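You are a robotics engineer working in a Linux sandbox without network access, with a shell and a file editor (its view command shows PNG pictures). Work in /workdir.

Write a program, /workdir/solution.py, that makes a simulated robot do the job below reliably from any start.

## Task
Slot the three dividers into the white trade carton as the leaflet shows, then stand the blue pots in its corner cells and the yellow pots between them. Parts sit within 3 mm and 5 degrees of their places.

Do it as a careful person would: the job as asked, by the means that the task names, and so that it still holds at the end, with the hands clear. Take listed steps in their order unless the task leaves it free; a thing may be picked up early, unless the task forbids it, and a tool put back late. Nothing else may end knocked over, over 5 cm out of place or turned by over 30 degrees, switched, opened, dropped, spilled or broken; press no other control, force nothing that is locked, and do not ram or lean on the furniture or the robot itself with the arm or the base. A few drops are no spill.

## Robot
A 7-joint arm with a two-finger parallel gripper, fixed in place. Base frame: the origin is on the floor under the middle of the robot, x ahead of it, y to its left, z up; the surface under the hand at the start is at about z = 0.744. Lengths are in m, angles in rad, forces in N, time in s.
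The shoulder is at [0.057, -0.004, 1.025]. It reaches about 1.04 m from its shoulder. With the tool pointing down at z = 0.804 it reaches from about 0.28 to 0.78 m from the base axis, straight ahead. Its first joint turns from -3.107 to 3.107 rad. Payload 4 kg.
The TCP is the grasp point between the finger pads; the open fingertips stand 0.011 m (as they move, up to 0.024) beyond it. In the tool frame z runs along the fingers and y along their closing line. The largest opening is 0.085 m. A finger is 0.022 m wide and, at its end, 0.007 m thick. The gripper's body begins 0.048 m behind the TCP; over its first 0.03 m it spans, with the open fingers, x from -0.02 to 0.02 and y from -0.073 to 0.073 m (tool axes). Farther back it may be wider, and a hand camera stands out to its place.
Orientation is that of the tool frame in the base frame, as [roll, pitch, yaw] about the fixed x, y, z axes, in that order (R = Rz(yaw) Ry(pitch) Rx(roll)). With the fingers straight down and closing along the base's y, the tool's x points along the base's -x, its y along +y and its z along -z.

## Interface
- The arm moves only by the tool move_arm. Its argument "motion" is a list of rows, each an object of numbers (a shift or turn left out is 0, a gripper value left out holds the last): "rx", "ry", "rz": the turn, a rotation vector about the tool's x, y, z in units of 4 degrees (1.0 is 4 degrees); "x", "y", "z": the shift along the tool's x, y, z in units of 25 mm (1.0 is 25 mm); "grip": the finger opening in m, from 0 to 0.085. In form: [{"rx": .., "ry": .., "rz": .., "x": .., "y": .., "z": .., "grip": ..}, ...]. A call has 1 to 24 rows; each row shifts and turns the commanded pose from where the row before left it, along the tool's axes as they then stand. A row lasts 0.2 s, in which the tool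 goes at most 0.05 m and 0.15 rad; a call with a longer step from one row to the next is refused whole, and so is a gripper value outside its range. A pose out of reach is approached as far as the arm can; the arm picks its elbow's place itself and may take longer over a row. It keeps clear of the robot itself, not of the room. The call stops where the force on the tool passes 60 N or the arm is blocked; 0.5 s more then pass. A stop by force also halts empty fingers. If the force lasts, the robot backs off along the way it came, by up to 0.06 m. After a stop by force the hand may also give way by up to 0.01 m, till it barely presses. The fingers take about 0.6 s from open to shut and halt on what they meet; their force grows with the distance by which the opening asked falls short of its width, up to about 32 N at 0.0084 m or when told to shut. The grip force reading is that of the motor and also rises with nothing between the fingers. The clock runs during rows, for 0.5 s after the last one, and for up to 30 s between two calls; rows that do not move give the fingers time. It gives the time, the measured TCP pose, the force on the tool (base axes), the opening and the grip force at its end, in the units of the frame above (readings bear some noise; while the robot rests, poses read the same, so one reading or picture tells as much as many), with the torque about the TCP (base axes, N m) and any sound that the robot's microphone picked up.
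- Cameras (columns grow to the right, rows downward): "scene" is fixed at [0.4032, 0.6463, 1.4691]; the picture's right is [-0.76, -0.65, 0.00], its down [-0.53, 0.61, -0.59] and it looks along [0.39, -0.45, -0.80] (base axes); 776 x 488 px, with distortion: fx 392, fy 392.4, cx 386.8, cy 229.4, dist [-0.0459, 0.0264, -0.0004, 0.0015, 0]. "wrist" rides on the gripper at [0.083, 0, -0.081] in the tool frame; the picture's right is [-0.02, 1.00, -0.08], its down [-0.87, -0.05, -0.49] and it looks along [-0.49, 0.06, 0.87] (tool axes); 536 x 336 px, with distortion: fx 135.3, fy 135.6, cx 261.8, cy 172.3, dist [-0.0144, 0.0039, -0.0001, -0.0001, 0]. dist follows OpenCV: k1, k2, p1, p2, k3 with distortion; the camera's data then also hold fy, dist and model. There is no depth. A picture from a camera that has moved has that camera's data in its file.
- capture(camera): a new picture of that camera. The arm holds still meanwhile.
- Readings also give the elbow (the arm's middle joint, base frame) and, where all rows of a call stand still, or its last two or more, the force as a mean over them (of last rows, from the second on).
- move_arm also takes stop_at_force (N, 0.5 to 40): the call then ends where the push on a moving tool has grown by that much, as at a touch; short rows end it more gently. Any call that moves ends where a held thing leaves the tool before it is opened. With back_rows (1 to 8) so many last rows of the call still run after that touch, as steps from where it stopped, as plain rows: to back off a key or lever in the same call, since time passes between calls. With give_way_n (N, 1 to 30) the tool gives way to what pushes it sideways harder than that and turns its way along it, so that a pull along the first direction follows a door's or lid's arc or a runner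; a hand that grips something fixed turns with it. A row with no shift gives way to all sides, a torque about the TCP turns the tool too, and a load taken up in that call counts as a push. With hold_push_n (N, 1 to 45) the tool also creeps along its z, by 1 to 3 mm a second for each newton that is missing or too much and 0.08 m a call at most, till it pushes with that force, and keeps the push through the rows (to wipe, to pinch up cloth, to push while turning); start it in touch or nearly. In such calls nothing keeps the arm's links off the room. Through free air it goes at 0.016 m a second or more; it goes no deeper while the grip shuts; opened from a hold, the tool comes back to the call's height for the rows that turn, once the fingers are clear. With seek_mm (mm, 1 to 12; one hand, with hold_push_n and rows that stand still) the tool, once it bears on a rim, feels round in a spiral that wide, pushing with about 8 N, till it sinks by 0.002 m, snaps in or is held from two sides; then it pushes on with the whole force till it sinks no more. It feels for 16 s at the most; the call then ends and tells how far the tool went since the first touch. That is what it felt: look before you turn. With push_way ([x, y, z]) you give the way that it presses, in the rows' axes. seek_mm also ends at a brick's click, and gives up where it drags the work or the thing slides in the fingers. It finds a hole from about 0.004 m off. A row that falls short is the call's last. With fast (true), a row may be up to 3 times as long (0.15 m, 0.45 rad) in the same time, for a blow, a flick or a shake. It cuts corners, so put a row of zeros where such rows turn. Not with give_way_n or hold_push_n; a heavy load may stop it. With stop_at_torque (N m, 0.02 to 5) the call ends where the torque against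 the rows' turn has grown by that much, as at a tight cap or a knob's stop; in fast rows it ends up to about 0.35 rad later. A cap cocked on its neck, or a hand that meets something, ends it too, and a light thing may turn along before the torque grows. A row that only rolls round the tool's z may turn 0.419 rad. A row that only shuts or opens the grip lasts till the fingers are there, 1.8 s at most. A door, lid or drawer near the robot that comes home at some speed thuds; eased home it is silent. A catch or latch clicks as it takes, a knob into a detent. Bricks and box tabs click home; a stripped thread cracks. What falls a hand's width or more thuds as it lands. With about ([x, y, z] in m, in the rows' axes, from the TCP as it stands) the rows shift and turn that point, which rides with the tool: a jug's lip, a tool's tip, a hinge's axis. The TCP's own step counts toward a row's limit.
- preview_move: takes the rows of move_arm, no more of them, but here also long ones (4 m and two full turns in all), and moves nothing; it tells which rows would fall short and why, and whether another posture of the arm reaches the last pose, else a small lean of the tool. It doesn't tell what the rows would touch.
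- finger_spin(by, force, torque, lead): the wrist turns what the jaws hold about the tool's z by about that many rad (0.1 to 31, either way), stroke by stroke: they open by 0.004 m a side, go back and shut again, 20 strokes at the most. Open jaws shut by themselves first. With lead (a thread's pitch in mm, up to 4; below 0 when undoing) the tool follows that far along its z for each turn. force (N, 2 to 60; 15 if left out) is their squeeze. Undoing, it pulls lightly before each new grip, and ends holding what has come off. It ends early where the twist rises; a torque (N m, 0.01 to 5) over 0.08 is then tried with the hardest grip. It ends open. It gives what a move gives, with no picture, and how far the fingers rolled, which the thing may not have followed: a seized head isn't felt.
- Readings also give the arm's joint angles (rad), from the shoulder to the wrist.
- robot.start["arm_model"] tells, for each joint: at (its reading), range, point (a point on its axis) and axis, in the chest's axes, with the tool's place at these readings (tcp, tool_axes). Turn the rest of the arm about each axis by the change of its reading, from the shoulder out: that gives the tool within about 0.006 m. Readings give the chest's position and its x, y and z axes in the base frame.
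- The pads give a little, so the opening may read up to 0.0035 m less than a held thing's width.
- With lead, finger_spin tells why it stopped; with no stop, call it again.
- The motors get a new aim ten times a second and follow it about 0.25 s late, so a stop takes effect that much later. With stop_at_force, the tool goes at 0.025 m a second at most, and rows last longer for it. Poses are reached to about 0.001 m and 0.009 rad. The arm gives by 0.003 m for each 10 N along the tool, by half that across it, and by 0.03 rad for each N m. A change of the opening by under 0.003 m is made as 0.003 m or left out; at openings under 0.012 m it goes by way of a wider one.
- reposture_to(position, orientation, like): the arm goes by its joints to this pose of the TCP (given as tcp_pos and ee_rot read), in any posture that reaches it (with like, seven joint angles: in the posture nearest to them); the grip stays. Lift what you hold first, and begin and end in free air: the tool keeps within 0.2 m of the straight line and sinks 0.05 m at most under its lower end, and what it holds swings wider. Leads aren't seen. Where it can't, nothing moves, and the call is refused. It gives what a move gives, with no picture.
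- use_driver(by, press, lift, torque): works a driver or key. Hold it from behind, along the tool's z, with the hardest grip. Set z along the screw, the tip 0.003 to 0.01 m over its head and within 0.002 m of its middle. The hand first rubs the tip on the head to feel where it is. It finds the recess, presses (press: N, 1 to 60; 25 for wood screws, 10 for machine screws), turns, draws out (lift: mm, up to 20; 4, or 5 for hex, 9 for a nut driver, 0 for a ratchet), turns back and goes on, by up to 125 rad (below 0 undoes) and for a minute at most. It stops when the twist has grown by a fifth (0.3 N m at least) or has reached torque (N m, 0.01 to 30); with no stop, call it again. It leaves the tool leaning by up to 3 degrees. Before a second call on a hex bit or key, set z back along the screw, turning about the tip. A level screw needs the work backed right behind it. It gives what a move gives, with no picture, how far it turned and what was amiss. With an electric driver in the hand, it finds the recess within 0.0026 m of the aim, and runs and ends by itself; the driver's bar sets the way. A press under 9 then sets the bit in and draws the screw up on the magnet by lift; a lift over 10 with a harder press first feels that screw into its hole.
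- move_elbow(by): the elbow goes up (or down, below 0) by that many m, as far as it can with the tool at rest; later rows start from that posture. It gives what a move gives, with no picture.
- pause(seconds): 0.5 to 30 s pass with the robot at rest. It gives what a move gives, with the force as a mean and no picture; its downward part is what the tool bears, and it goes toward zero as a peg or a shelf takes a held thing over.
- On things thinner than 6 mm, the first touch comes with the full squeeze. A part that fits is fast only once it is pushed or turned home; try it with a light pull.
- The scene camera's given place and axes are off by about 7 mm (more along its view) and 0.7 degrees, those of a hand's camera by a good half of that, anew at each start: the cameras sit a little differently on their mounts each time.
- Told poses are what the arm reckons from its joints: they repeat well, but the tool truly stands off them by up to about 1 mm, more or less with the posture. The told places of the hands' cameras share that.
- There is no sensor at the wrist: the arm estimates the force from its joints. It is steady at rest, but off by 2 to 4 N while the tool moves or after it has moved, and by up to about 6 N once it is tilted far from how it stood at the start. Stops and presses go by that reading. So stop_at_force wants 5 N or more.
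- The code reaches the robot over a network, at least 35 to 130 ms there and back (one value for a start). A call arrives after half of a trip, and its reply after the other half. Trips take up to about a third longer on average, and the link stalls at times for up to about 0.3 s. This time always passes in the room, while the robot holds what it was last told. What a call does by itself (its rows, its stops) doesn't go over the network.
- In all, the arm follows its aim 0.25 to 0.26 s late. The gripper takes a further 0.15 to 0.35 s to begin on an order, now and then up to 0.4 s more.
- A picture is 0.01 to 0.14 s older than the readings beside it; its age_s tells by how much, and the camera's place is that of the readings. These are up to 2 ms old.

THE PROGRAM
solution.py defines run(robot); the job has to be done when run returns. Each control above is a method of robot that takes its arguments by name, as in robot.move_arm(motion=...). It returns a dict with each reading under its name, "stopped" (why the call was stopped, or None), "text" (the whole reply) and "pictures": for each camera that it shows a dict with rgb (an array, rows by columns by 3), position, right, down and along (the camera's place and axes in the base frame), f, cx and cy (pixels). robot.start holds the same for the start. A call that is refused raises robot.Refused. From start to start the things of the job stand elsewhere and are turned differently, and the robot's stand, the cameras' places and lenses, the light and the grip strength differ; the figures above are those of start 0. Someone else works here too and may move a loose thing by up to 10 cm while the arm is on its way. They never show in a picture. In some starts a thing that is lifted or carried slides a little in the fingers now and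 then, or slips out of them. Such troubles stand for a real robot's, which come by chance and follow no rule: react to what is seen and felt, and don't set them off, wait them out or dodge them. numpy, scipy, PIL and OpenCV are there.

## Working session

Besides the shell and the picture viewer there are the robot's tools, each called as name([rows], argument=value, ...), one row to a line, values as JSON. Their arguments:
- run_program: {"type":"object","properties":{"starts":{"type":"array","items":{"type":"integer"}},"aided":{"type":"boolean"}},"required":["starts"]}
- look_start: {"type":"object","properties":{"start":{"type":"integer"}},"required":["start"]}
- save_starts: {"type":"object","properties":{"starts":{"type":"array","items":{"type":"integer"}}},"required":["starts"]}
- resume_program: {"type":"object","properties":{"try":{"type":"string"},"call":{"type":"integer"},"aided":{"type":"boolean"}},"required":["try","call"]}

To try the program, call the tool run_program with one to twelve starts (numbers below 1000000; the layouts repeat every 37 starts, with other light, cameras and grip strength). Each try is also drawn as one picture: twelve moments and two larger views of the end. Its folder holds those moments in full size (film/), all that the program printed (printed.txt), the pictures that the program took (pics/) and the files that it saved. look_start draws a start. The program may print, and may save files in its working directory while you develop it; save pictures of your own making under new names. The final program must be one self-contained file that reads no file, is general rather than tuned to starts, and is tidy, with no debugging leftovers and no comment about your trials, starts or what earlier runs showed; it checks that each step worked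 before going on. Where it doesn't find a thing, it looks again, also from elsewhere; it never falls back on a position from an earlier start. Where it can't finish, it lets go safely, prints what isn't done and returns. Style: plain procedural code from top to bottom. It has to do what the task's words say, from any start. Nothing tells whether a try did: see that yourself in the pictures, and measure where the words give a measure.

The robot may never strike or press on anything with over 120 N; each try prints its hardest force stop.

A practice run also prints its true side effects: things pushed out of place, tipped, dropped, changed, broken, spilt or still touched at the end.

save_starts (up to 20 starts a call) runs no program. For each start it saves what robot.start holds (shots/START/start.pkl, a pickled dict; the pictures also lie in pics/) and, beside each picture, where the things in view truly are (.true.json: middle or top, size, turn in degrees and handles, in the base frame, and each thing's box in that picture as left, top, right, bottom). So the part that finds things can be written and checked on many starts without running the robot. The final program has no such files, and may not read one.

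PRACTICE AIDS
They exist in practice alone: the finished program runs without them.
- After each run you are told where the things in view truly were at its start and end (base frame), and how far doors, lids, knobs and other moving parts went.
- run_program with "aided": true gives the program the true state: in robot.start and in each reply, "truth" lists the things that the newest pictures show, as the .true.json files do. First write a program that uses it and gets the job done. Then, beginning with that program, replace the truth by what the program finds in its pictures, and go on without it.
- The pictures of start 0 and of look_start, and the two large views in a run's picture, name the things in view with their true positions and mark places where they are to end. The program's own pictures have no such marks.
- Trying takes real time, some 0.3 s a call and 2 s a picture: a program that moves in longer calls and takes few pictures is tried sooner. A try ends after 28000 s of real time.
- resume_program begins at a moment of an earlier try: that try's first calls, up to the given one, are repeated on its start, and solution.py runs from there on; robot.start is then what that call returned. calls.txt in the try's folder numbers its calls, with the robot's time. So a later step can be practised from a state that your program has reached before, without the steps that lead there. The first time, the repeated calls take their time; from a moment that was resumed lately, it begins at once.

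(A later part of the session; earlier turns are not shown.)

```bash
cd /workdir; cat /tmp/bash_jobs.1000/37150ce48f92/stdout | tail -60; cat /tmp/bash_jobs.1000/37150ce48f92/stderr | tail; cat /tmp/bash_jobs.1000/37150ce48f92/rc; ps aux | grep python | head
```

```text
agent    15129  0.0  0.0   4320  2652 ?        S    17:56   0:00 grep pythoncat: /tmp/bash_jobs.1000/37150ce48f92/rc: No such file or directory
```

```bash
cd /workdir; wc dev/p*.py; cat dev/build.sh; cat dev/p1_core.py
```

```text
  376  2528 18370 dev/p1_core.py
  254  1904 15085 dev/p2_find.py
  233  1326 10933 dev/p3_move.py
  554  3723 30064 dev/p4_task.py
 1417  9481 74452 total
#!/bin/bash
cd /workdir; cat dev/p1_core.py dev/p2_find.py dev/p3_move.py dev/p4_task.py > dev/full.py
if [ "$1" = final ]; then grep -v '# DEV' dev/full.py > solution.py; else cat dev/full.py dev/harness.py $1 > solution.py; fi
python -c "import ast;ast.parse(open('solution.py').read())"
"""Packs the trade carton: three slotted dividers, then two yellow and four blue pots.

Everything is found by fitting edge models of the parts to the hand camera's pictures.
Poses are 4 x 4 matrices, lengths are in m, and sizes are those of a kit of scale 1.
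"""
import functools
import itertools
from types import SimpleNamespace

import cv2
import numpy as np
from scipy.ndimage import gaussian_filter1d
from scipy.spatial.transform import Rotation

CARTON = np.array([0.156, 0.105, 0.056])
BLOCK = np.array([0.1733, 0.106, 0.0193])
CARD = 0.003
RIM = 0.0028
FLOOR = 0.004
DEPTH = CARTON[2] - FLOOR
CELL = 0.051
RIB = np.array([0.0055, 0.0053, 0.054])
RIB_GAP = 0.004
LENGTHS = (0.1483, 0.0972, 0.0972)
DIVIDER_HEIGHT = 0.05
SLOT_WIDTH = 0.0032
SLOT_MOUTH = 0.007
GROOVE_PITCH = 0.0385
GROOVE_WIDTH = 0.004
GROOVE_FLOOR = 0.0075
GROOVE_PLAY = [0.001, 0.0005, 0, 0.02, 0, 0.005]
SLOT_PLAY = [0.0005, 0.0005, 0.001, 0.01, 0.003, 0.05]
TUMBLE = [0.004, 0.004, 0.004, 0.15, 0.06, 0.06]
NUDGE = [0.003, 0.003, 0, 0, 0, 0.03]
SLIDE = [0.003, 0.003, 0.0005, 0, 0, 0]
TRAY_FLOOR = 0.004
POT_RADIUS = 0.0212
BODY_RADIUS = 0.0205
POT_HEIGHT = 0.075
LABEL_FOOT = 0.037
LID = [(0.011 * np.cos(angle), 0.011 * np.sin(angle), POT_HEIGHT) for angle in np.arange(8) * np.pi / 4]
WHOLE_POT = "whole pot"
POT_COLOURS = {(u, v): "blue" if u else "yellow" for u in (0, -1, 1) for v in (-0.5, 0.5)}
WIDE_OPEN = 0.085
UP = np.array([0.0, 0.0, 1.0])
SHOULDER = np.array([0.06, 0.0, 1.025])
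HAND_LENGTH = 0.3095
ARM_REACH = 0.729
CAMERA_AND_WRIST = np.array([[(0.02, -0.035, -0.13), (0.11, 0.035, -0.06)], [(-0.048, -0.048, -0.36), (0.048, 0.048, -0.08)]])
NOMINAL_TABLE = 0.744
TRAVEL_HEIGHT = 0.19
PINCH = 0.013
PINCH_DEPTHS = (0.017, 0.012, 0.012)
GRIP_PLACES = np.array([0, -0.25, 0.25, -0.45, 0.45, -0.485, 0.485])
HOME = [0.52, 0.12, 1.05]
ARM_JITTER = np.array([0.0004, 0.0004, 0.0004, 0.001, 0.001, 0.001])
MAP_STEP = 0.002
MAP_BORDER = 56
TRUST = 3.0
MIX = np.array([[0.58, 0.58, 0.58], [1.4, 0, -1.4], [0.8, -1.6, 0.8]])


# ---------------------------------------------------------------- geometry

def frame(shift=(0, 0, 0), turn=(0, 0, 0)):
    pose = np.eye(4)
    pose[:3, :3] = cv2.Rodrigues(np.array(turn, float))[0]
    pose[:3, 3] = shift
    return pose


def standing(x, y, z, yaw=0.0):
    return frame((x, y, z), (0, 0, yaw))


def raised(pose, height):
    return frame(UP * height) @ pose


def backed(tool, distance):
    return tool @ frame(-UP * distance)


def leaned(pose, angle, height=0.0):
    """Turns a part about a line along its x axis, at a height over its origin."""
    return pose @ frame(UP * height, (angle, 0, 0)) @ frame(-UP * height)


def heading(direction):
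    return np.arctan2(direction[1], direction[0])


def apply(pose, points):
    return np.asarray(points) @ pose[:3, :3].T + pose[:3, 3]


def scaled(pose, scale):
    return pose @ np.diag([scale, scale, scale, 1.0])


def angle_of(pose):
    return Rotation.from_matrix(pose[:3, :3]).magnitude()


def wrap(angle, lowest=-np.pi, period=2 * np.pi):
    return (angle - lowest) % period + lowest


def fingertip(opening):
    """How far the fingertips stand beyond the TCP."""
    return float(np.interp(opening, [0, 0.025, 0.045, 0.065, 0.085], [0.0243, 0.0237, 0.0215, 0.0175, 0.011]))


# ---------------------------------------------------------------- shapes
# A shape holds solid boxes, which hide what is behind them, and sample points on its edges.
# An edge row is: point, tangent, the normals of its two faces, the widths of those faces, and its polarity:
# 1 where what lies beyond the edge is less blue than the part, -1 where it is bluer, 0 where that is not known.

def box_edges(low, high, step=0.003):
    low, high, axes, rows = np.array(low), np.array(high), np.eye(3), []
    size = high - low
    for along, a, b in ((0, 2, 1), (1, 2, 0), (2, 0, 1)):
        count = max(1, int(round(size[along] / step)) - 1)
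        for side_a, side_b, k in itertools.product((-1, 1), (-1, 1), range(count)):
            point = (low + high + axes[a] * size * side_a + axes[b] * size * side_b) / 2
            point[along] = low[along] + size[along] * (k + 1) / (count + 1)
            rows.append([*point, *axes[along], *axes[a] * side_a, *axes[b] * side_b, size[b], size[a], 0])
    return np.array(rows)


def carton_shape():
    x, y, z = CARTON * [0.5, 0.5, 1]
    outer = box_edges((-x, -y, 0), (x, y, z))
    outer[outer[:, 8] > 0, 12] = CARD
    inner = box_edges((RIM - x, RIM - y, FLOOR), (x - RIM, y - RIM, z))
    inner = inner[inner[:, 8] > 0]
    inner[:, 9:12] *= -1
    inner[:, 12] = CARD
    outer[:, 14] = inner[:, 14] = 1
    boxes, edges = [[(-x, -y, 0), (x, y, FLOOR)]], [outer, inner]
    for end in (-1, 1):
        boxes.append(np.sort([(end * x, -y, 0), (end * (x - CARD), y, z)], axis=0))
        boxes.append(np.sort([(-x, end * y, 0), (x, end * (y - CARD), z)], axis=0))
        for side in (-1, 1):
            rib = np.sort([(end * (x - CARD), side * RIB_GAP / 2, FLOOR),
                           (end * (x - CARD - RIB[0]), side * (RIB_GAP / 2 + RIB[1]), RIB[2])], axis=0)
            boxes.append(rib)
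            top, upright = box_edges(*rib, step=0.001), box_edges(*rib)
            edges += [top[top[:, 8] > 0], upright[upright[:, 5] > 0]]
    return {"boxes": np.array(boxes), "edges": np.vstack(edges)}


def block_shape():
    box = [BLOCK * [-0.5, -0.5, 0], BLOCK * [0.5, 0.5, 1]]
    edges = [box_edges(*box)]
    for index, length in enumerate(LENGTHS):
        middle = GROOVE_PITCH * (1 - index)
        groove = box_edges((-length / 2, middle - GROOVE_WIDTH / 2, GROOVE_FLOOR), (length / 2, middle + GROOVE_WIDTH / 2, BLOCK[2]))
        groove = groove[(groove[:, 8] > 0) & (groove[:, 3] > 0)]
        groove[:, 9:12] *= -1
        groove[:, 14] = 1
        edges.append(groove)
    return {"boxes": np.array([box]), "edges": np.vstack(edges)}


def divider_shape(index):
    """The origin is the middle of the lower edge. The long divider is slotted from above, a short one from below."""
    half = LENGTHS[index] / 2
    box = [(-half, -CARD / 2, 0), (half, CARD / 2, DIVIDER_HEIGHT)]
    edges = box_edges(*box)
    for middle, way in ((-CELL / 2, 1), (CELL / 2, 1)) if index == 0 else ((0.0, -1),):
        slot = box_edges(*np.sort([(middle - SLOT_WIDTH / 2, -CARD / 2, DIVIDER_HEIGHT / 2),
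                                   (middle + SLOT_WIDTH / 2, CARD / 2, DIVIDER_HEIGHT * (0.5 + 0.45 * way))], axis=0), step=0.002)
        mouth = (edges[:, 8] == way) & (abs(edges[:, 0] - middle) < SLOT_MOUTH * 0.7)
        slot[:, 6:9] *= -1
        edges = np.vstack([edges[~mouth], slot[slot[:, 5] > 0]])
    return {"boxes": np.array([box]), "edges": edges}


def pot_shape(eye, whole=False):
    """The outline of a pot's lid, or of the whole pot, depends on the eye's place, given in the pot's frame."""
    rows, radius = [], BODY_RADIUS if whole else POT_RADIUS
    for angle in np.linspace(0, 2 * np.pi, 48, endpoint=False):
        out, along = np.array([np.cos(angle), np.sin(angle), 0]), (-np.sin(angle), np.cos(angle), 0)
        for height, face in ((POT_HEIGHT, UP), (LABEL_FOOT, out), (0, -UP))[:3 if whole else 1]:
            rows.append([*(out * radius + UP * height), *along, *face, *out, 2 * radius, 0.02, 0])
    graze = np.arccos(min(1.0, radius / max(np.hypot(eye[0], eye[1]), 1e-6)))
    for side, drop in itertools.product((-1, 1) if graze > 0.5 else (), np.arange(0.002, 0.072 if whole else 0.018, 0.003)):
        angle = np.arctan2(eye[1], eye[0]) + side * graze
        out, near, far = (np.array([np.cos(angle + side * d), np.sin(angle + side * d), 0]) for d in (0, -0.78, 0.78))
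        rows.append([*(out * radius + UP * (POT_HEIGHT - drop)), *UP, *near, *far, radius, radius, 0])
    corners = [radius * np.array([np.cos(a), np.sin(a), 0]) for a in np.radians([15, 35, 55, 75])]
    return {"boxes": np.array([[-c * 0.99, c * 0.99 + UP * POT_HEIGHT] for c in corners]), "edges": np.array(rows)}


@functools.lru_cache
def gripper_shape(opening):
    """The boxes cover the linkage generously; the edges are those of the two pads."""
    tip, inner = fingertip(opening), opening / 2 - 0.0005
    finger = [[(-0.013, inner, tip - 0.04), (0.013, inner + 0.0095, tip + 0.002)],
              [(-0.016, inner + 0.004, tip - 0.055), (0.016, inner + 0.018, tip - 0.014)],
              [(-0.022, min(inner, 0.006), -0.09), (0.022, inner + 0.018, tip - 0.038)],
              [(-0.017, inner, -0.09), (0.017, inner + 0.036, tip - 0.036)],
              [(-0.017, inner, -0.09), (0.017, 0.075, tip - 0.055)]]
    boxes = [np.sort(np.array(box) * [1, side, 1], axis=0) for box in finger for side in (-1, 1)]
    edges = []
    for side in (-1, 1):
        pad = box_edges(*np.sort([(-0.011, side * opening / 2, tip - 0.03), (0.011, side * (opening / 2 + 0.0063), tip)], axis=0), step=0.0015)
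        ahead, outer, at_tip = pad[:, 0] > 0, abs(pad[:, 1]) > opening / 2 + 0.006, pad[:, 8] > 0
        edges.append(pad[at_tip | (pad[:, 5] > 0) & np.where(ahead, outer & (pad[:, 2] > tip - 0.007), ~outer)])
    return {"boxes": np.array(boxes), "edges": np.vstack(edges)}


SHAPES = {"carton": carton_shape(), "block": block_shape(), 0: divider_shape(0), 1: divider_shape(1), 2: divider_shape(2)}


def shape_of(name, eye=UP):
    return SHAPES[name] if name in SHAPES else pot_shape(eye, whole=name == WHOLE_POT)


def gap(boxes, points):
    """The least distance of the points from the boxes; below 0 where one lies inside."""
    return np.maximum(boxes[:, 0] - points[:, None], points[:, None] - boxes[:, 1]).max(2).min()


def hidden(boxes, eye, points):
    """Tells for each point whether a box lies between it and the eye."""
    low, high, covered = boxes[:, 0] + 0.00002 - eye, boxes[:, 1] - 0.00002 - eye, []
    for ray in np.array_split(points - eye, 1 + len(points) // 5000):
        ray = np.where(abs(ray) < 1e-9, 1e-9, ray)[:, None, :]
        first, second = low / ray, high / ray
        enter, leave = np.minimum(first, second).max(2), np.maximum(first, second).min(2)
        covered.append(((enter < leave) & (enter < 0.998) & (leave > 0)).any(1))
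    return np.concatenate(covered)


# ---------------------------------------------------------------- pictures

def make_view(picture, opening):
    axes = Rotation.from_matrix(np.array([picture["right"], picture["down"], picture["along"]]).T)
    return {"image": np.asarray(picture["rgb"], np.float32),
            "camera": frame(picture["position"], axes.as_rotvec()),
            "focal": np.array([picture["f"], picture.get("fy", picture["f"])]),
            "centre": np.array([picture["cx"], picture["cy"]]),
            "dist": np.array(picture.get("dist", np.zeros(5)), float),
            "opening": opening}


def project(view, points):
    """Pixels of points given in the camera's frame; what lies far outside its cone goes off the picture."""
    depth = np.maximum(points[..., 2], 1e-6)
    x, y = points[..., 0] / depth, points[..., 1] / depth
    r2 = x * x + y * y
    outside = r2 > 1.5 * np.sum((view["centre"] / view["focal"]) ** 2)
    r2 = np.where(outside, 0, r2)
    k1, k2, p1, p2, k3 = view["dist"]
    gain = 1 + r2 * (k1 + r2 * (k2 + r2 * k3))
    bent = np.stack([x * gain + 2 * p1 * x * y + p2 * (r2 + 2 * x * x),
                     y * gain + 2 * p2 * x * y + p1 * (r2 + 2 * y * y)], -1)
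    return np.where(outside[..., None], -1000.0, bent * view["focal"] + view["centre"])


def within(view, pixels, margin):
    rows, columns = view["image"].shape[:2]
    return ((pixels >= margin) & (pixels <= np.array([columns, rows]) - 1 - margin)).all(-1)


def colours(view, pixels):
    return cv2.remap(view["image"], pixels.astype(np.float32), None, cv2.INTER_CUBIC, borderMode=cv2.BORDER_REPLICATE)


def visible_edges(view, parts, name):
    """Points, tangents and outward image normals of the edges of one part that the view shows clearly.

    parts maps the name of everything in the view to its pose in the camera's frame.
    """
    backs = {other: np.linalg.inv(pose) for other, pose in parts.items()}
    shapes = {other: gripper_shape(view["opening"]) if other == "gripper" else shape_of(other, backs[other][:3, 3]) for other in parts}
    edges, pose = shapes[name]["edges"], parts[name]
    sight = backs[name][:3, 3] - edges[:, :3]
    facing = np.stack([np.sum(sight * edges[:, 6:9], 1) > 0, np.sum(sight * edges[:, 9:12], 1) > 0], 1)
    edges, facing = edges[facing.any(1)], facing[facing.any(1)]
    points = apply(pose, edges[:, :3])
    pixels = project(view, points)
    tangent = project(view, apply(pose, edges[:, :3] + 0.001 * edges[:, 3:6])) - pixels
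    density = np.linalg.norm(tangent, axis=1)
    normal = tangent[:, ::-1] * [-1, 1] / (density[:, None] + 1e-9)
    widths = np.stack([np.sum((project(view, apply(pose, edges[:, :3] - edges[:, n:n + 3] * edges[:, w, None])) - pixels) * normal, 1)
                       for n, w in ((9, 12), (6, 13))], 1)
    normal *= -np.sign(np.where(facing[:, 0], widths[:, 0], widths[:, 1]))[:, None]
    crease = facing.all(1)
    keep = within(view, pixels, 4) & (density > 0.15) & (~crease | (abs(widths).min(1) > 2.5))
    for other in parts if name != "gripper" else ():
        keep &= ~hidden(shapes[other]["boxes"], backs[other][:3, 3], apply(backs[other], points))
        for side in (-3, 3) if other != name else ():
            beside = points + np.c_[normal * side / view["focal"] * points[:, 2:], np.zeros(len(points))]
            keep &= ~hidden(shapes[other]["boxes"], backs[other][:3, 3], apply(backs[other], beside * 0.95))
    polarity = np.where(crease, 0, -1) if name in range(3) and "block" not in parts else edges[:, 14]
    return {"points": edges[keep, :3], "pixels": pixels[keep], "normal": normal[keep], "crease": crease[keep],
            "weight": np.minimum(density[keep], 1.0), "polarity": polarity[keep]}


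def match_edges(view, model, reach):
    """Looks along each normal for the picture's edge; gives its offset in pixels, its strength and its rise in brightness."""
    offsets = np.arange(-reach - 2, reach + 2.01, 0.5)
    line = model["pixels"][:, None] + offsets[:, None] * model["normal"][:, None]
    tangent = (model["normal"][:, ::-1] * [-1, 1])[:, None]
    profile = sum(colours(view, line + side * tangent) for side in (-1, 0, 1)) / 3
    change = gaussian_filter1d(profile @ MIX.T, 1.2, axis=1, order=1, mode="nearest") * 2
    slope = np.linalg.norm(change, axis=2)
    before, middle, after = slope[:, 3:-5], slope[:, 4:-4], slope[:, 5:-3]
    peaks = np.where((middle >= before) & (middle > after), middle, 0)
    wrong_way = model["polarity"][:, None] * (profile[:, 6:-2, 2] - profile[:, 2:-6, 2]) > 0
    best = np.argmax(peaks * np.where(wrong_way, 0.1, 1) * np.exp(-(offsets[4:-4] / reach) ** 2), axis=1)
    before, middle, after, strength, rise = (a[np.arange(len(best)), best] for a in (before, middle, after, peaks, change[:, 4:-4, 0]))
    fraction = np.clip(0.5 * (after - before) / np.maximum(2 * middle - before - after, 1e-6), -0.5, 0.5)
    return offsets[4:-4][best] + 0.5 * fraction, strength, np.tanh(rise / 40)


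def fit(views, unknowns, layout, names, reaches=(5, 3, 2, 2)):
    """Adjusts unknowns (name: first guess and its spread) until the named parts' edges lie on the pictures' edges.

    layout(values, k) gives the poses of all parts in the frame of view k's camera.
    "glare" is how many pixels a bright face spills over its edge.
    Returns the values and, for each named part, the share of its edges that were found and how many edge points showed.
    """
    unknowns = {"glare": (0.0, 0.1), **unknowns}
    keys = list(unknowns)
    guess = np.concatenate([np.atleast_1d(unknowns[key][0]) for key in keys]).astype(float)
    spread = np.concatenate([np.ones(np.size(unknowns[key][0])) * unknowns[key][1] for key in keys])
    cuts = np.cumsum([np.size(unknowns[key][0]) for key in keys])[:-1]

    def unpack(x):
        return dict(zip(keys, np.split(guess + x * spread, cuts)))

    def misfit(x, matches):
        values = unpack(x)
        parts = [layout(values, k) for k in range(len(views))]
        return np.concatenate([np.sum((project(views[k], apply(parts[k][name], m["points"])) - m["found"]) * m["normal"], 1)
                               - values["glare"] * m["rise"] for k, name, m in matches])

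    x = np.zeros(len(guess))
    for reach in reaches:
        matches = []
        for k, view in enumerate(views):
            parts = layout(unpack(x), k)
            for name in (name for name in names if name in parts):
                model = visible_edges(view, parts, name)
                if len(model["points"]):
                    offset, model["strength"], model["rise"] = match_edges(view, model, reach)
                    model["found"] = model["pixels"] + offset[:, None] * model["normal"]
                    matches.append((k, name, model))
        if not matches:
            return unpack(x), dict.fromkeys(names, 0.0), dict.fromkeys(names, 0.0)
        trust = TRUST * np.concatenate([m["weight"] * np.where(m["crease"], 0.4, 1) * np.clip(m["strength"] / 15, 0, 1) ** 2
                                        for _, _, m in matches])
        error = misfit(x, matches)
        slopes = np.stack([(misfit(x + 0.01 * axis, matches) - error) / 0.01 for axis in np.eye(len(x))], 1)
        step = np.zeros(len(x))
        for width in (1.0, 0.6, 0.4, 0.25, 0.25):
            weight = trust / (1 + ((error + slopes @ step) / (width * reach)) ** 2) ** 1.5
            normal = slopes.T @ (slopes * weight[:, None]) + np.eye(len(x))
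            step = np.linalg.solve(normal, -slopes.T @ (weight * error) - x)
        x += step
    tally = {name: [(0.0, 0.0)] for name in names}
    for match in matches:
        _, name, model = match
        model["error"] = misfit(x, [match])
        tally[name].append((model["weight"] @ ((abs(model["error"]) < 0.8) & (model["strength"] > 5)), model["weight"].sum()))
    fit.last = matches; fit.sd = dict(zip(keys, np.split(np.sqrt(np.diag(np.linalg.inv(normal))) * spread, cuts))); fit.tally = tally  # DEV
    shares, counts = {}, {}
    for name in names:
        found, total = np.array(tally[name]).T
        counts[name] = total.sum()
        shares[name] = min(found.sum() / (total.sum() + 5), np.min((found + 3) / (total + 3)) + 0.2)
    return unpack(x), shares, counts
```

```bash
cd /workdir; cat dev/p2_find.py dev/p3_move.py
```

```text
# ---------------------------------------------------------------- finding things

def refine(job, views, poses, spreads, reaches=(6, 4, 3, 2, 2)):
    """Fits the parts named in spreads, which tells how far each may shift and turn in its own axes.

    What is held has its pose in the tool's frame, all else in the base frame.
    Until the job is gauged, the camera's mount and the kit's scale are fitted too.
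    """
    def state(values):
        gauge = values.get("gauge", np.zeros(7))
        moved = {name: pose @ frame(values[name][:3], values[name][3:]) if name in spreads else pose for name, pose in poses.items()}
        return SimpleNamespace(poses=moved, mount=frame(gauge[:3]) @ job.mount @ frame(turn=gauge[3:6]), scale=job.scale + gauge[6])

    def layout(values, k):
        now, jitter = state(values), values["view", k]
        from_tool = np.linalg.inv(now.mount)
        from_base = from_tool @ np.linalg.inv(views[k]["tool"] @ frame(jitter[:3], jitter[3:]))
        parts = {name: (from_tool if name == job.held else from_base) @ scaled(pose, now.scale) for name, pose in now.poses.items()}
        return {"gripper": from_tool, **parts}

    unknowns = {name: (np.zeros(6), np.array(spread)) for name, spread in spreads.items()}
    unknowns.update({("view", k): (np.zeros(6), ARM_JITTER) for k in range(len(views))})
    names = list(spreads)
    if not job.gauged:
        unknowns["gauge"] = (np.zeros(7), np.array([0.004, 0.004, 0.004, 0.007, 0.007, 0.007, 0.03]))
        names.append("gripper")
    values, shares, counts = fit(views, unknowns, layout, names, reaches)
    return SimpleNamespace(shares=shares, counts=counts, **vars(state(values)))


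def merit(result, name):
    """The share of a part's edges that a fit found, counted for less where little of the part shows."""
    return result.shares[name] * result.counts[name] / (result.counts[name] + 200)


def settle(job, views, poses, spreads):
    """The best of three fits, which look for the edges near by, farther off and far off."""
    results = [refine(job, views, poses, spreads, reaches) for reaches in ((2, 2, 2), (6, 4, 3, 2), (14, 10, 6, 3, 2))]
    return max(results, key=lambda result: sum(result.shares.values()))


def sample(job, view, points):
    """Colours at a grid of points in the base frame, and whether the view shows them past the gripper."""
    camera = view["tool"] @ job.mount
    pixels = project(view, apply(np.linalg.inv(camera), points))
    covered = hidden(gripper_shape(view["opening"])["boxes"], job.mount[:3, 3], apply(np.linalg.inv(view["tool"]), points.reshape(-1, 3)))
    return colours(view, pixels), within(view, pixels, 3) & ~covered.reshape(points.shape[:2])


def edge_maps(job, views, grid):
    """For each of 18 directions, how clearly (0 to 100) the views show an edge across it near each point of the grid."""
    total, count = np.zeros((18, *grid.shape[:2]), np.float32), np.zeros(grid.shape[:2], np.float32)
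    for view in views:
        image, shown = sample(job, view, grid)
        image = cv2.GaussianBlur((image @ MIX.T).astype(np.float32), (0, 0), 0.8)
        first, second = np.gradient(image, axis=(0, 1))
        plus, cross = np.sum(first ** 2 - second ** 2, 2), np.sum(2 * first * second, 2)
        power = np.sum(first ** 2 + second ** 2, 2) + 1e-3
        for k in range(18):
            agreement = np.maximum((plus * np.cos(k * np.pi / 9) + cross * np.sin(k * np.pi / 9)) / power, 0) ** 4
            total[k] += cv2.dilate((agreement * power / (power + 40)).astype(np.float32), np.ones((3, 3))) * shown
        count += shown
    total *= 100 / np.maximum(count, 1)
    return total.astype(np.int8)


def scan(job, views, around, radius, earlier=()):
    """Edge maps of the square round a place, made on demand for each height; edges that earlier views show are left out."""
    ticks = np.arange(-int(radius / MAP_STEP) - MAP_BORDER, int(radius / MAP_STEP) + MAP_BORDER + 1) * MAP_STEP
    x, y = np.meshgrid(around[0] + ticks, around[1] + ticks, indexing="ij")

    @functools.cache
    def layer(height):
        grid = np.dstack([x, y, np.full_like(x, job.table + height)])
        return np.maximum(edge_maps(job, views, grid) - edge_maps(job, earlier, grid) // 3 * 2, 0)

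    inner = np.s_[MAP_BORDER:-MAP_BORDER, MAP_BORDER:-MAP_BORDER]
    return SimpleNamespace(x=x[inner], y=y[inner], layer=layer)


def search(job, maps, edges, stances, count, layer_step=0.0005):
    """Scores and poses of the best matches of a part's edges with the maps; a stance is a pose over a point of the table."""
    size = len(maps.x)
    best, chosen = np.zeros((size, size), np.float32), np.zeros((size, size), int)
    for number, stance in enumerate(stances):
        points, tangents = apply(scaled(stance, job.scale), edges[:, :3]), edges[:, 3:6] @ stance[:3, :3].T
        cells = np.rint(points / [MAP_STEP, MAP_STEP, layer_step]).astype(int) + [MAP_BORDER, MAP_BORDER, 0]
        directions = np.rint(np.arctan2(tangents[:, 0], -tangents[:, 1]) * 18 / np.pi).astype(int) % 18
        score = np.zeros_like(best)
        for (i, j, k), direction in zip(cells, directions):
            score += maps.layer(k * layer_step)[direction, i:i + size, j:j + size]
        chosen[score > best] = number
        best = np.maximum(best, score)
    found = []
    for _ in range(count):
        i, j = np.unravel_index(best.argmax(), best.shape)
        found.append((best[i, j] / len(edges), standing(maps.x[i, j], maps.y[i, j], job.table) @ stances[chosen[i, j]]))
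        cv2.circle(best, (int(j), int(i)), 15, 0, -1)
    return found


def turns(degrees, stances=(np.eye(4),)):
    return [standing(0, 0, 0, yaw) @ stance for stance in stances for yaw in np.radians(np.arange(0, degrees, 4))]


def top_edges(shape, every):
    return shape["edges"][shape["edges"][:, 8] > 0][::every]


def tint(job, views, pose, points):
    """The median colour at points of a part, scaled to a mean of 1."""
    samples = [sample(job, view, apply(scaled(pose, job.scale), points)[None]) for view in views]
    seen = np.vstack([colour[shown] for colour, shown in samples])
    return np.median(seen / np.maximum(seen.mean(1, keepdims=True), 1), 0) if len(seen) else np.ones(3)


def find_carton(job, views, around, radius):
    """The carton's pose, or None."""
    rim = box_edges(CARTON * [-0.49, -0.49, 0], CARTON * [0.49, 0.49, 1], step=0.008)
    best, best_share = None, 0.55
    for _, pose in search(job, scan(job, views, around, radius), rim[rim[:, 8] > 0], turns(180), 5):
        if job.carton is not None and pose[:3, 0] @ job.carton[:3, 0] < 0:
            pose = pose @ standing(0, 0, 0, np.pi)
        result = refine(job, views, packed(job, pose), {"carton": [0.005, 0.005, 0.0005 if job.gauged else 0.01, 0, 0, 0.05]})
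        print("  carton?", np.round(pose[:2, 3], 3), result.shares, result.scale)  # DEV
        if result.shares["carton"] > best_share and abs(result.scale - 1) < 0.12:
            best, best_share = result.poses["carton"], result.shares["carton"]
    return best


def find_block(job, views, around, radius):
    """The pose of the wooden block that holds the dividers, or None."""
    tops = [top_edges(SHAPES[1], 6) + np.r_[0, GROOVE_PITCH * k, GROOVE_FLOOR, np.zeros(12)] for k in (-1, 0, 1)]
    face = top_edges(SHAPES["block"], 3)
    outline = np.vstack([face[face[:, 14] == 0], face[face[:, 14] > 0][::2]] + ([] if job.inside else tops))
    best, best_share = None, 0.66
    for _, pose in search(job, scan(job, views, around, radius), outline, turns(180), 8):
        red, _, blue = tint(job, views, pose, outline[:, :3] * [0.7, 0.7, 1])
        if red - blue > 0.12:
            result = refine(job, views, stocked(job, views, pose), {"block": [0.005, 0.005, 0.0005, 0, 0, 0.05]}, (4, 3, 2, 2))
            print("  block?", np.round(pose[:2, 3], 3), round(red - blue, 2), round(result.shares["block"], 2))  # DEV
            if result.shares["block"] > best_share:
                best, best_share = result.poses["block"], result.shares["block"]
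    return best


def stocked(job, views, block):
    """The poses of the block and of the dividers that belong in its grooves. The long groove is told by its ends."""
    def roughness(pose):
        x, y = np.meshgrid(np.r_[-73:-62:2, 63:74:2] * 0.001, GROOVE_PITCH + np.arange(-6, 7) * 0.001)
        points = apply(scaled(pose, job.scale), np.dstack([x, y, np.full_like(x, BLOCK[2])]))
        patches = [sample(job, view, points) for view in views]
        return np.mean(np.concatenate([[0]] + [abs(np.diff(colour.mean(2), axis=0))[shown[1:] & shown[:-1]] for colour, shown in patches]))

    block = max(block, block @ standing(0, 0, 0, np.pi), key=roughness)
    return {"block": block, **{index: block @ frame(np.array([0, GROOVE_PITCH * (1 - index), GROOVE_FLOOR]) * job.scale)
                               for index in range(3) if index not in job.inside}}


def find_stray(job, views, index):
    """The pose of a divider that has left the fingers: where it last stood, or where the views show new edges of its shape."""
    outline = SHAPES[index]["edges"]
    outline = outline[(outline[:, 1] > 0) & (outline[:, 4] == 0)][::2]
    maps, guesses = scan(job, views, job.astray[index], 0.15, job.stock_views), []
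    for lean, floor in itertools.product(np.radians(range(0, 121, 15)), (0, BLOCK[2], CARTON[2])):
        lift = floor + CARD / 2 + DIVIDER_HEIGHT / 2 * abs(np.cos(lean))
        stances = [leaned(frame(UP * lift, (0, pitch, 0)), lean) @ frame(-UP * DIVIDER_HEIGHT / 2) for pitch in (0, -0.12, 0.12)]
        guesses += search(job, maps, outline, turns(360, stances), 2, 0.004)
    results = []
    for _, guess in [(0, job.stock[index])] + sorted(guesses, key=lambda guess: -guess[0])[:16]:
        result = refine(job, views, {**scenery(job), index: guess}, {index: TUMBLE}, (4, 3, 3, 2, 2))
        earlier = refine(job, job.stock_views, result.poses, {index: [0] * 6}, (2,)).shares[index] if results else 0.3
        results.append((merit(result, index) - 0.45 * earlier, result.poses[index]))
        print("  stray?", round(_, 2), np.round(apply(np.linalg.inv(job.stock["block"]) @ result.poses[index], UP * 0.025) * 1000), round(np.degrees(np.arccos(result.poses[index][2, 2]))), round(result.shares[index], 2), round(earlier, 2))  # DEV
    return max(results, key=lambda result: result[0])[1]


def overhang(job, view):
    """How much farther than expected the held divider's end stands out, by where its brown gives way to white."""
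    shifts = np.arange(-0.016, 0.016, 0.00025)
    corners = [[(-LENGTHS[job.held] / 2 - shift, 0, height) for shift in shifts] for height in (0, DIVIDER_HEIGHT)]
    colour, _ = sample(job, view, apply(view["tool"] @ scaled(job.in_hand, job.scale), corners))
    brown = np.min((colour[..., 0] - colour[..., 2]) / np.maximum(colour.mean(2), 1), axis=0)
    print("NOTE overhang", shifts[np.argmin(gaussian_filter1d(brown, 4, order=1, mode="nearest"))])  # DEV
    return shifts[np.argmin(gaussian_filter1d(brown, 4, order=1, mode="nearest"))]


def pot_colour(job, views, pose, points):
    red, green, blue = tint(job, views, pose, points)
    return "blue" if blue - red > 0.25 else "yellow" if min(red, green) - blue > 0.2 else None


def find_pots(job, views, around, radius, floor=TRAY_FLOOR):
    """Colour and pose of each pot that stands upright at that height and has not been packed."""
    filled, pots = [(job.carton @ job.inside[cell])[:3, 3] for cell in POT_COLOURS if cell in job.inside], []
    for _, guess in search(job, scan(job, views, around, radius), pot_shape(UP)["edges"][::2], [frame(UP * floor)], 20):
        colour = pot_colour(job, views, guess, LID)
        if colour and all(np.linalg.norm(guess[:3, 3] - place) > 0.035 for place in filled):
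            lid = refine(job, views, {"pot": guess}, {"pot": [0.004, 0.004, 0.001, 0, 0, 0]}, (4, 3, 2))
            pose = lid.poses["pot"]
            # The body tells a pot from the lids that are printed on the leaflet.
            body = refine(job, views, {WHOLE_POT: pose}, {WHOLE_POT: [0] * 6}, (2,))
            print("  pot?", colour, np.round(pose[:3, 3] - UP * job.table, 4), round(lid.shares["pot"] + body.shares[WHOLE_POT], 2))  # DEV
            if lid.shares["pot"] + body.shares[WHOLE_POT] > 1.22 and abs(pose[2, 3] - guess[2, 3]) < 0.008:
                pots.append((colour, pose))
                job.tints[colour] = tint(job, views, pose, LID)
    return pots


def find_fallen_pots(job, views, around, radius):
    """Colour and pose of each pot that lies on its side, on the bench or on the carton. Its cap has a lid's tint, its foot has not."""
    outline = pot_shape((0, 1, LABEL_FOOT), whole=True)["edges"]
    cap, foot = ([(x, 0.018, height + z) for x in (-0.008, 0, 0.008) for z in (-0.005, 0, 0.005)] for height in (0.065, 0.016))
    pots = []

    def tinted(pose, lid):
        return np.linalg.norm(tint(job, views, pose, cap) - lid) < 0.35 * np.linalg.norm(tint(job, views, pose, foot) - lid)

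    for floor, leans, area in ((TRAY_FLOOR, [90], (around, radius)), (DEPTH, [55, 90, 125], (job.carton[:3, 3], 0.08))):
        stances = [raised(leaned(np.eye(4), lean), floor + POT_RADIUS) @ frame(-UP * POT_HEIGHT / 2) for lean in np.radians(leans)]
        for _, guess in search(job, scan(job, views, *area), outline[outline[:, 1] > -0.001][::2], turns(180, stances), 30, 0.004):
            for pose, colour in itertools.product((guess, guess @ frame(UP * POT_HEIGHT * job.scale, (0, np.pi, 0))), job.tints):
                if over_carton(job, pose) == (floor > TRAY_FLOOR) and tinted(pose, job.tints[colour]):
                    result = refine(job, views, {**packed(job, job.carton), WHOLE_POT: pose}, {WHOLE_POT: TUMBLE}, (4, 3, 2, 2))
                    print("  fallen?", colour, np.round(apply(result.poses[WHOLE_POT], UP * .0375) - UP * job.table, 4), round(result.counts[WHOLE_POT]), round(result.shares[WHOLE_POT], 2))  # DEV
                    if result.shares[WHOLE_POT] > 0.62:
                        pots.append((colour, result.poses[WHOLE_POT]))
    return pots


def over_carton(job, pot):
    return (abs(apply(np.linalg.inv(job.carton) @ pot, UP * POT_HEIGHT / 2)[:2]) < CARTON[:2] * job.scale / 2).all()


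def packed(job, carton):
    """The poses of the carton, of what is in it and of what the hand holds."""
    poses = {"carton": carton, **{name: carton @ pose for name, pose in job.inside.items()}}
    return poses if job.held is None else {**poses, job.held: job.in_hand}


def scenery(job, without=None):
    """The poses of the block, the carton and their contents."""
    return {name: pose for name, pose in {**job.stock, **packed(job, job.carton)}.items() if name != without}


def seat(job, name):
    """Where a divider (named by its number) or a pot (named by its cell) belongs, in the carton's frame."""
    if name in range(3):
        u, v, yaw = (0, 0, 0) if name == 0 else (name - 1.5, 0, np.pi / 2)
    else:
        u, v, yaw = *name, 0
    return standing(*np.array([u * CELL, v * CELL, FLOOR]) * job.scale, yaw)


# ---------------------------------------------------------------- moving

class Setback(Exception):
    """A step did not work out; it may be tried again."""


def hand(yaw, pitch=0.0, roll=0.0):
    """Fingers down; at yaw 0 the camera is on the side of -x."""
    return standing(0, 0, 0, yaw) @ np.diag([-1.0, 1, -1, 1]) @ frame(turn=(roll, pitch, 0))


def tool_pose(reading):
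    return frame(reading["tcp_pos"], Rotation.from_euler("xyz", reading["ee_rot"]).as_rotvec())


def bearing(point):
    return heading(point[:2] - SHOULDER[:2])


def lean_and_yaw(pose):
    """Splits a tool's turn into a lean and a yaw; the yaw is counted the way round that the last joint can go."""
    axis = np.cross(-UP, pose[:3, 2])
    lean = axis / np.sinc(np.arctan2(np.linalg.norm(axis), -pose[2, 2]) / np.pi)
    upright, ahead = frame(turn=-lean) @ pose, bearing(pose[:3, 3])
    return lean, ahead + wrap(np.arctan2(-upright[1, 0], -upright[0, 0]) - ahead, np.radians(-345))


def wrist_distance(pose):
    return np.linalg.norm(apply(pose, (0, 0, -HAND_LENGTH)) - SHOULDER)


def strain(pose):
    """0 for a pose that is within reach and clear of the last joint's stop; about 1 more for each mm or degree beyond."""
    twist = np.degrees(lean_and_yaw(pose)[1] - bearing(pose[:3, 3]))
    return 1000 * max(0.0, wrist_distance(pose) - ARM_REACH) + max(0.0, twist + 15, -315 - twist)


def clearance(job, tool, opening, poses):
    """How far the hand, with the space between its fingers, stays from the table and from the parts."""
    between = [(-0.011, -opening / 2, -0.05), (0.011, opening / 2, fingertip(opening))]
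    boxes = np.vstack([gripper_shape(opening)["boxes"], CAMERA_AND_WRIST, [between]])
    corners = apply(tool, [corner for box in boxes for corner in itertools.product(*box.T)])
    gaps = [corners[:, 2].min() - job.table]
    for name, pose in poses.items():
        shape, pose = shape_of(name), scaled(pose, job.scale)
        gaps += [gap(boxes, apply(np.linalg.inv(tool) @ pose, shape["edges"][:, :3])), gap(shape["boxes"], apply(np.linalg.inv(pose), corners))]
    return min(gaps)


def hardship(job, tool, opening, poses):
    """0 for a pose of the hand that is within reach and well clear of everything; over 10 where it won't do."""
    return 10 * strain(raised(tool, 0.02)) + 2000 * max(0.0, 0.004 - clearance(job, tool, opening, poses))


def reachable(pose):
    """Leans the tool outward about its TCP as far as is needed to reach the pose."""
    ahead = bearing(pose[:3, 3])
    lean = frame(pose[:3, 3], 0.01 * np.array([np.sin(ahead), -np.cos(ahead), 0])) @ frame(-pose[:3, 3])
    for _ in range(70):
        if wrist_distance(raised(pose, 0.01)) > ARM_REACH:
            pose = lean @ pose
    return pose


def follow(job, path, grip=None, **options):
    """Takes the tool through the poses; tells whether it got to the end."""
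    rows = []
    for before, after in zip([tool_pose(job.reading)] + path, path):
        step = np.linalg.inv(before) @ after
        numbers = np.r_[step[:3, 3] / 0.025, Rotation.from_matrix(step[:3, :3]).as_rotvec(degrees=True) / 4]
        rows.append(dict(zip(("x", "y", "z", "rx", "ry", "rz"), numbers.tolist())))
    if grip is not None:
        rows[0]["grip"] = float(grip)
    for first in range(0, len(rows), 24):
        job.reading = job.robot.move_arm(motion=rows[first:first + 24], **options)
        check_hold(job)
        if job.reading["stopped"] or "out of reach" in job.reading["text"]:
            return False
    return True


def move(job, goal, step=0.04, **options):
    """Goes straight to a pose, in rows no longer than step; tells whether it got there."""
    start = tool_pose(job.reading)
    (lean, yaw), (last_lean, last_yaw) = lean_and_yaw(start), lean_and_yaw(goal)
    shift = goal[:3, 3] - start[:3, 3]
    count = 1 + int(max(np.linalg.norm(shift) / step, (abs(last_yaw - yaw) + np.linalg.norm(last_lean - lean)) / 0.14))
    path = [frame(start[:3, 3] + f * shift, lean + f * (last_lean - lean)) @ hand(yaw + f * (last_yaw - yaw))
            for f in np.arange(1, count + 1) / count]
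    return follow(job, path, **options)


def move_freely(job, goal, **options):
    """A move through free air, which has to arrive."""
    for _ in range(3):
        move(job, goal, **options)
        miss = np.linalg.inv(goal) @ tool_pose(job.reading)
        if np.linalg.norm(miss[:3, 3]) < 0.006 and angle_of(miss) < 0.05:
            return
        if job.reading["stopped"] and "left the tool" not in job.reading["stopped"]:
            break
    raise Setback("the arm does not get to its place")


def rise(job):
    here = tool_pose(job.reading)
    if here[2, 3] < job.table + TRAVEL_HEIGHT - 0.01:
        move_freely(job, reachable(raised(here, job.table + TRAVEL_HEIGHT - here[2, 3])), step=0.02)


def travel(job, goal, grip=None):
    """Goes to a pose; unless it lies right above or below, by way of a height that clears everything on the bench."""
    here = tool_pose(job.reading)
    if np.linalg.norm((goal - here)[:2, 3]) > 0.015 or angle_of(np.linalg.inv(here) @ goal) > 0.3:
        rise(job)
        if goal[2, 3] < job.table + TRAVEL_HEIGHT - 0.01:
            move_freely(job, reachable(raised(goal, job.table + TRAVEL_HEIGHT - goal[2, 3])), grip=grip)
    move_freely(job, reachable(goal), grip=grip)


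def take_posture(job):
    """Goes high over the bench and takes a posture in which the last joint has most of a full turn to one side."""
    here = tool_pose(job.reading)
    move(job, reachable(raised(here, max(0.0, job.table + TRAVEL_HEIGHT - here[2, 3]))), step=0.02)
    move(job, frame(HOME) @ hand(lean_and_yaw(here)[1]))
    job.reading = job.robot.reposture_to(position=HOME, orientation=[np.pi, 0, np.pi], like=[-0.25, 0.55, -0.9, 1.35, 0.4, 1.4, 2.5])
    check_hold(job)


def set_grip(job, opening):
    job.reading = job.robot.move_arm(motion=[{"grip": float(opening)}])


def check_hold(job):
    if job.held is not None and not job.span[0] < job.reading["grip_width"] < job.span[1]:
        job.astray[job.held] = (job.taken_from[:3, 3] + job.reading["tcp_pos"]) / 2
        job.held = None
        set_grip(job, min(job.reading["grip_width"] + 0.014, WIDE_OPEN))
        raise Setback("the part is not in the fingers")


# ---------------------------------------------------------------- looking

def look(job):
    view = make_view(job.robot.capture(camera="wrist")["pictures"]["wrist"], job.reading["grip_width"])
    view["tool"] = view["camera"] @ np.linalg.inv(job.told_mount)
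    return view


def look_at(job, place, twist, distance, pitch=0.0, roll=0.0):
    """A view of a place at the height of the carton's rim; twist is the hand's yaw from the arm's bearing, in degrees."""
    target = frame((place[0], place[1], job.table + CARTON[2])) @ hand(bearing(place) + np.radians(twist), pitch, roll)
    goal = reachable(target @ frame(-job.mount[:3, 3] - distance * np.array([-0.2, 0, 0.98])))
    move_freely(job, goal, grip=WIDE_OPEN if job.held is None else None)
    return look(job)


def look_closely(job, place, sweep=0):
    job.close_views = [look_at(job, place, -30 - 20 * sweep, 0.24, roll=0.15), look_at(job, place, -120 - 20 * sweep, 0.22)]
    return job.close_views


def look_across(job, place, across):
    """Two low views of a place from opposite sides, along the heading across."""
    views, ahead = [], bearing(place)
    for twist in wrap(across - ahead, np.radians(-195), np.pi) + np.array([0, np.pi]):
        twist = np.clip(wrap(twist, np.radians(-345)), *np.radians([-315, -15]))
        move_freely(job, reachable(frame((*place[:2], job.table + 0.14)) @ hand(ahead + twist)))
        views.append(look(job))
    return views


def survey(job, sweep):
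    """Views of the whole bench from high up; each sweep looks from other places."""
    views = []
    here = tool_pose(job.reading)
    move_freely(job, reachable(raised(here, job.table + 0.3 - here[2, 3])))
    for ahead in np.radians([-5, 15, 35]) + (0, 0.15, -0.15)[sweep % 3]:
        spot = SHOULDER[:2] + (0.52, 0.46, 0.56)[sweep % 3] * np.array([np.cos(ahead), np.sin(ahead)])
        move_freely(job, frame((*spot, job.table + 0.3)) @ hand(ahead - 0.3, -0.25), grip=WIDE_OPEN if job.held is None else None)
        views.append(look(job))
    return views


def seek(job, what, find, place):
    """Finds something from two close views of its last known place, or else by a survey of the bench.

    find(views, around, radius) gives its pose, or None.
    """
    rise(job)
    for sweep in range(5):
        if place is not None:
            pose = find(look_closely(job, place, sweep), place, 0.16)
            if pose is not None and np.linalg.norm(pose[:2, 3] - place[:2]) < 0.06:
                return pose
        if place is None or pose is None:
            pose = find(survey(job, sweep), (0.55, 0.15), 0.55)
        place = None if pose is None else pose[:3, 3]
    raise Setback(f"{what} is not to be seen")


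def gauge(job):
    """Finds the carton and looks at it from all round, for the table's height, the kit's scale and the camera's mount."""
    carton = seek(job, "the carton", functools.partial(find_carton, job), None)
    views = [look_at(job, carton[:3, 3], *stance) for stance in
             ((-190, 0.18), (-145, 0.2, 0.3), (-100, 0.16), (-40, 0.2, 0, -0.35), (-30, 0.2, 0, 0.35), (-20, 0.26))]
    result = refine(job, views, {"carton": carton}, {"carton": [0.01, 0.01, 0.01, 0, 0, 0.1]}, (10, 7, 4, 3, 2, 2))
    print("gauge", result.shares, result.scale, result.poses["carton"][:3, 3])  # DEV
    if result.shares["carton"] < 0.65:
        raise Setback("the views of the carton do not agree")
    job.carton, job.mount, job.scale, job.gauged = result.poses["carton"], result.mount, result.scale, True
    job.table = job.carton[2, 3]


def track_carton(job, views, spreads):
    """Notes where the carton, and what else is named in spreads, is now; gives the shares of their edges that were found."""
    result = settle(job, views, packed(job, job.carton), {"carton": NUDGE})
    if result.shares["carton"] < 0.6:
        job.carton = seek(job, "the carton", functools.partial(find_carton, job), job.carton[:3, 3])
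        raise Setback("the carton does not stay in place")
    if spreads:
        result = settle(job, views, packed(job, result.poses["carton"]), {"carton": [0.001, 0.001, 0, 0, 0, 0.01], **spreads})
    print("track", {k: round(float(v), 2) for k, v in result.shares.items()}, np.round((result.poses["carton"] - job.carton)[:2, 3] * 1000, 2))  # DEV
    job.carton = result.poses["carton"]
    for name in spreads:
        if name == job.held:
            print("in hand", np.round(job.in_hand[:3, 3] * 1000, 2), np.round(result.poses[job.held][:3, 3] * 1000, 2))  # DEV
            job.in_hand = result.poses[name]
        else:
            job.inside[name] = np.linalg.inv(job.carton) @ result.poses[name]
    return result.shares
```

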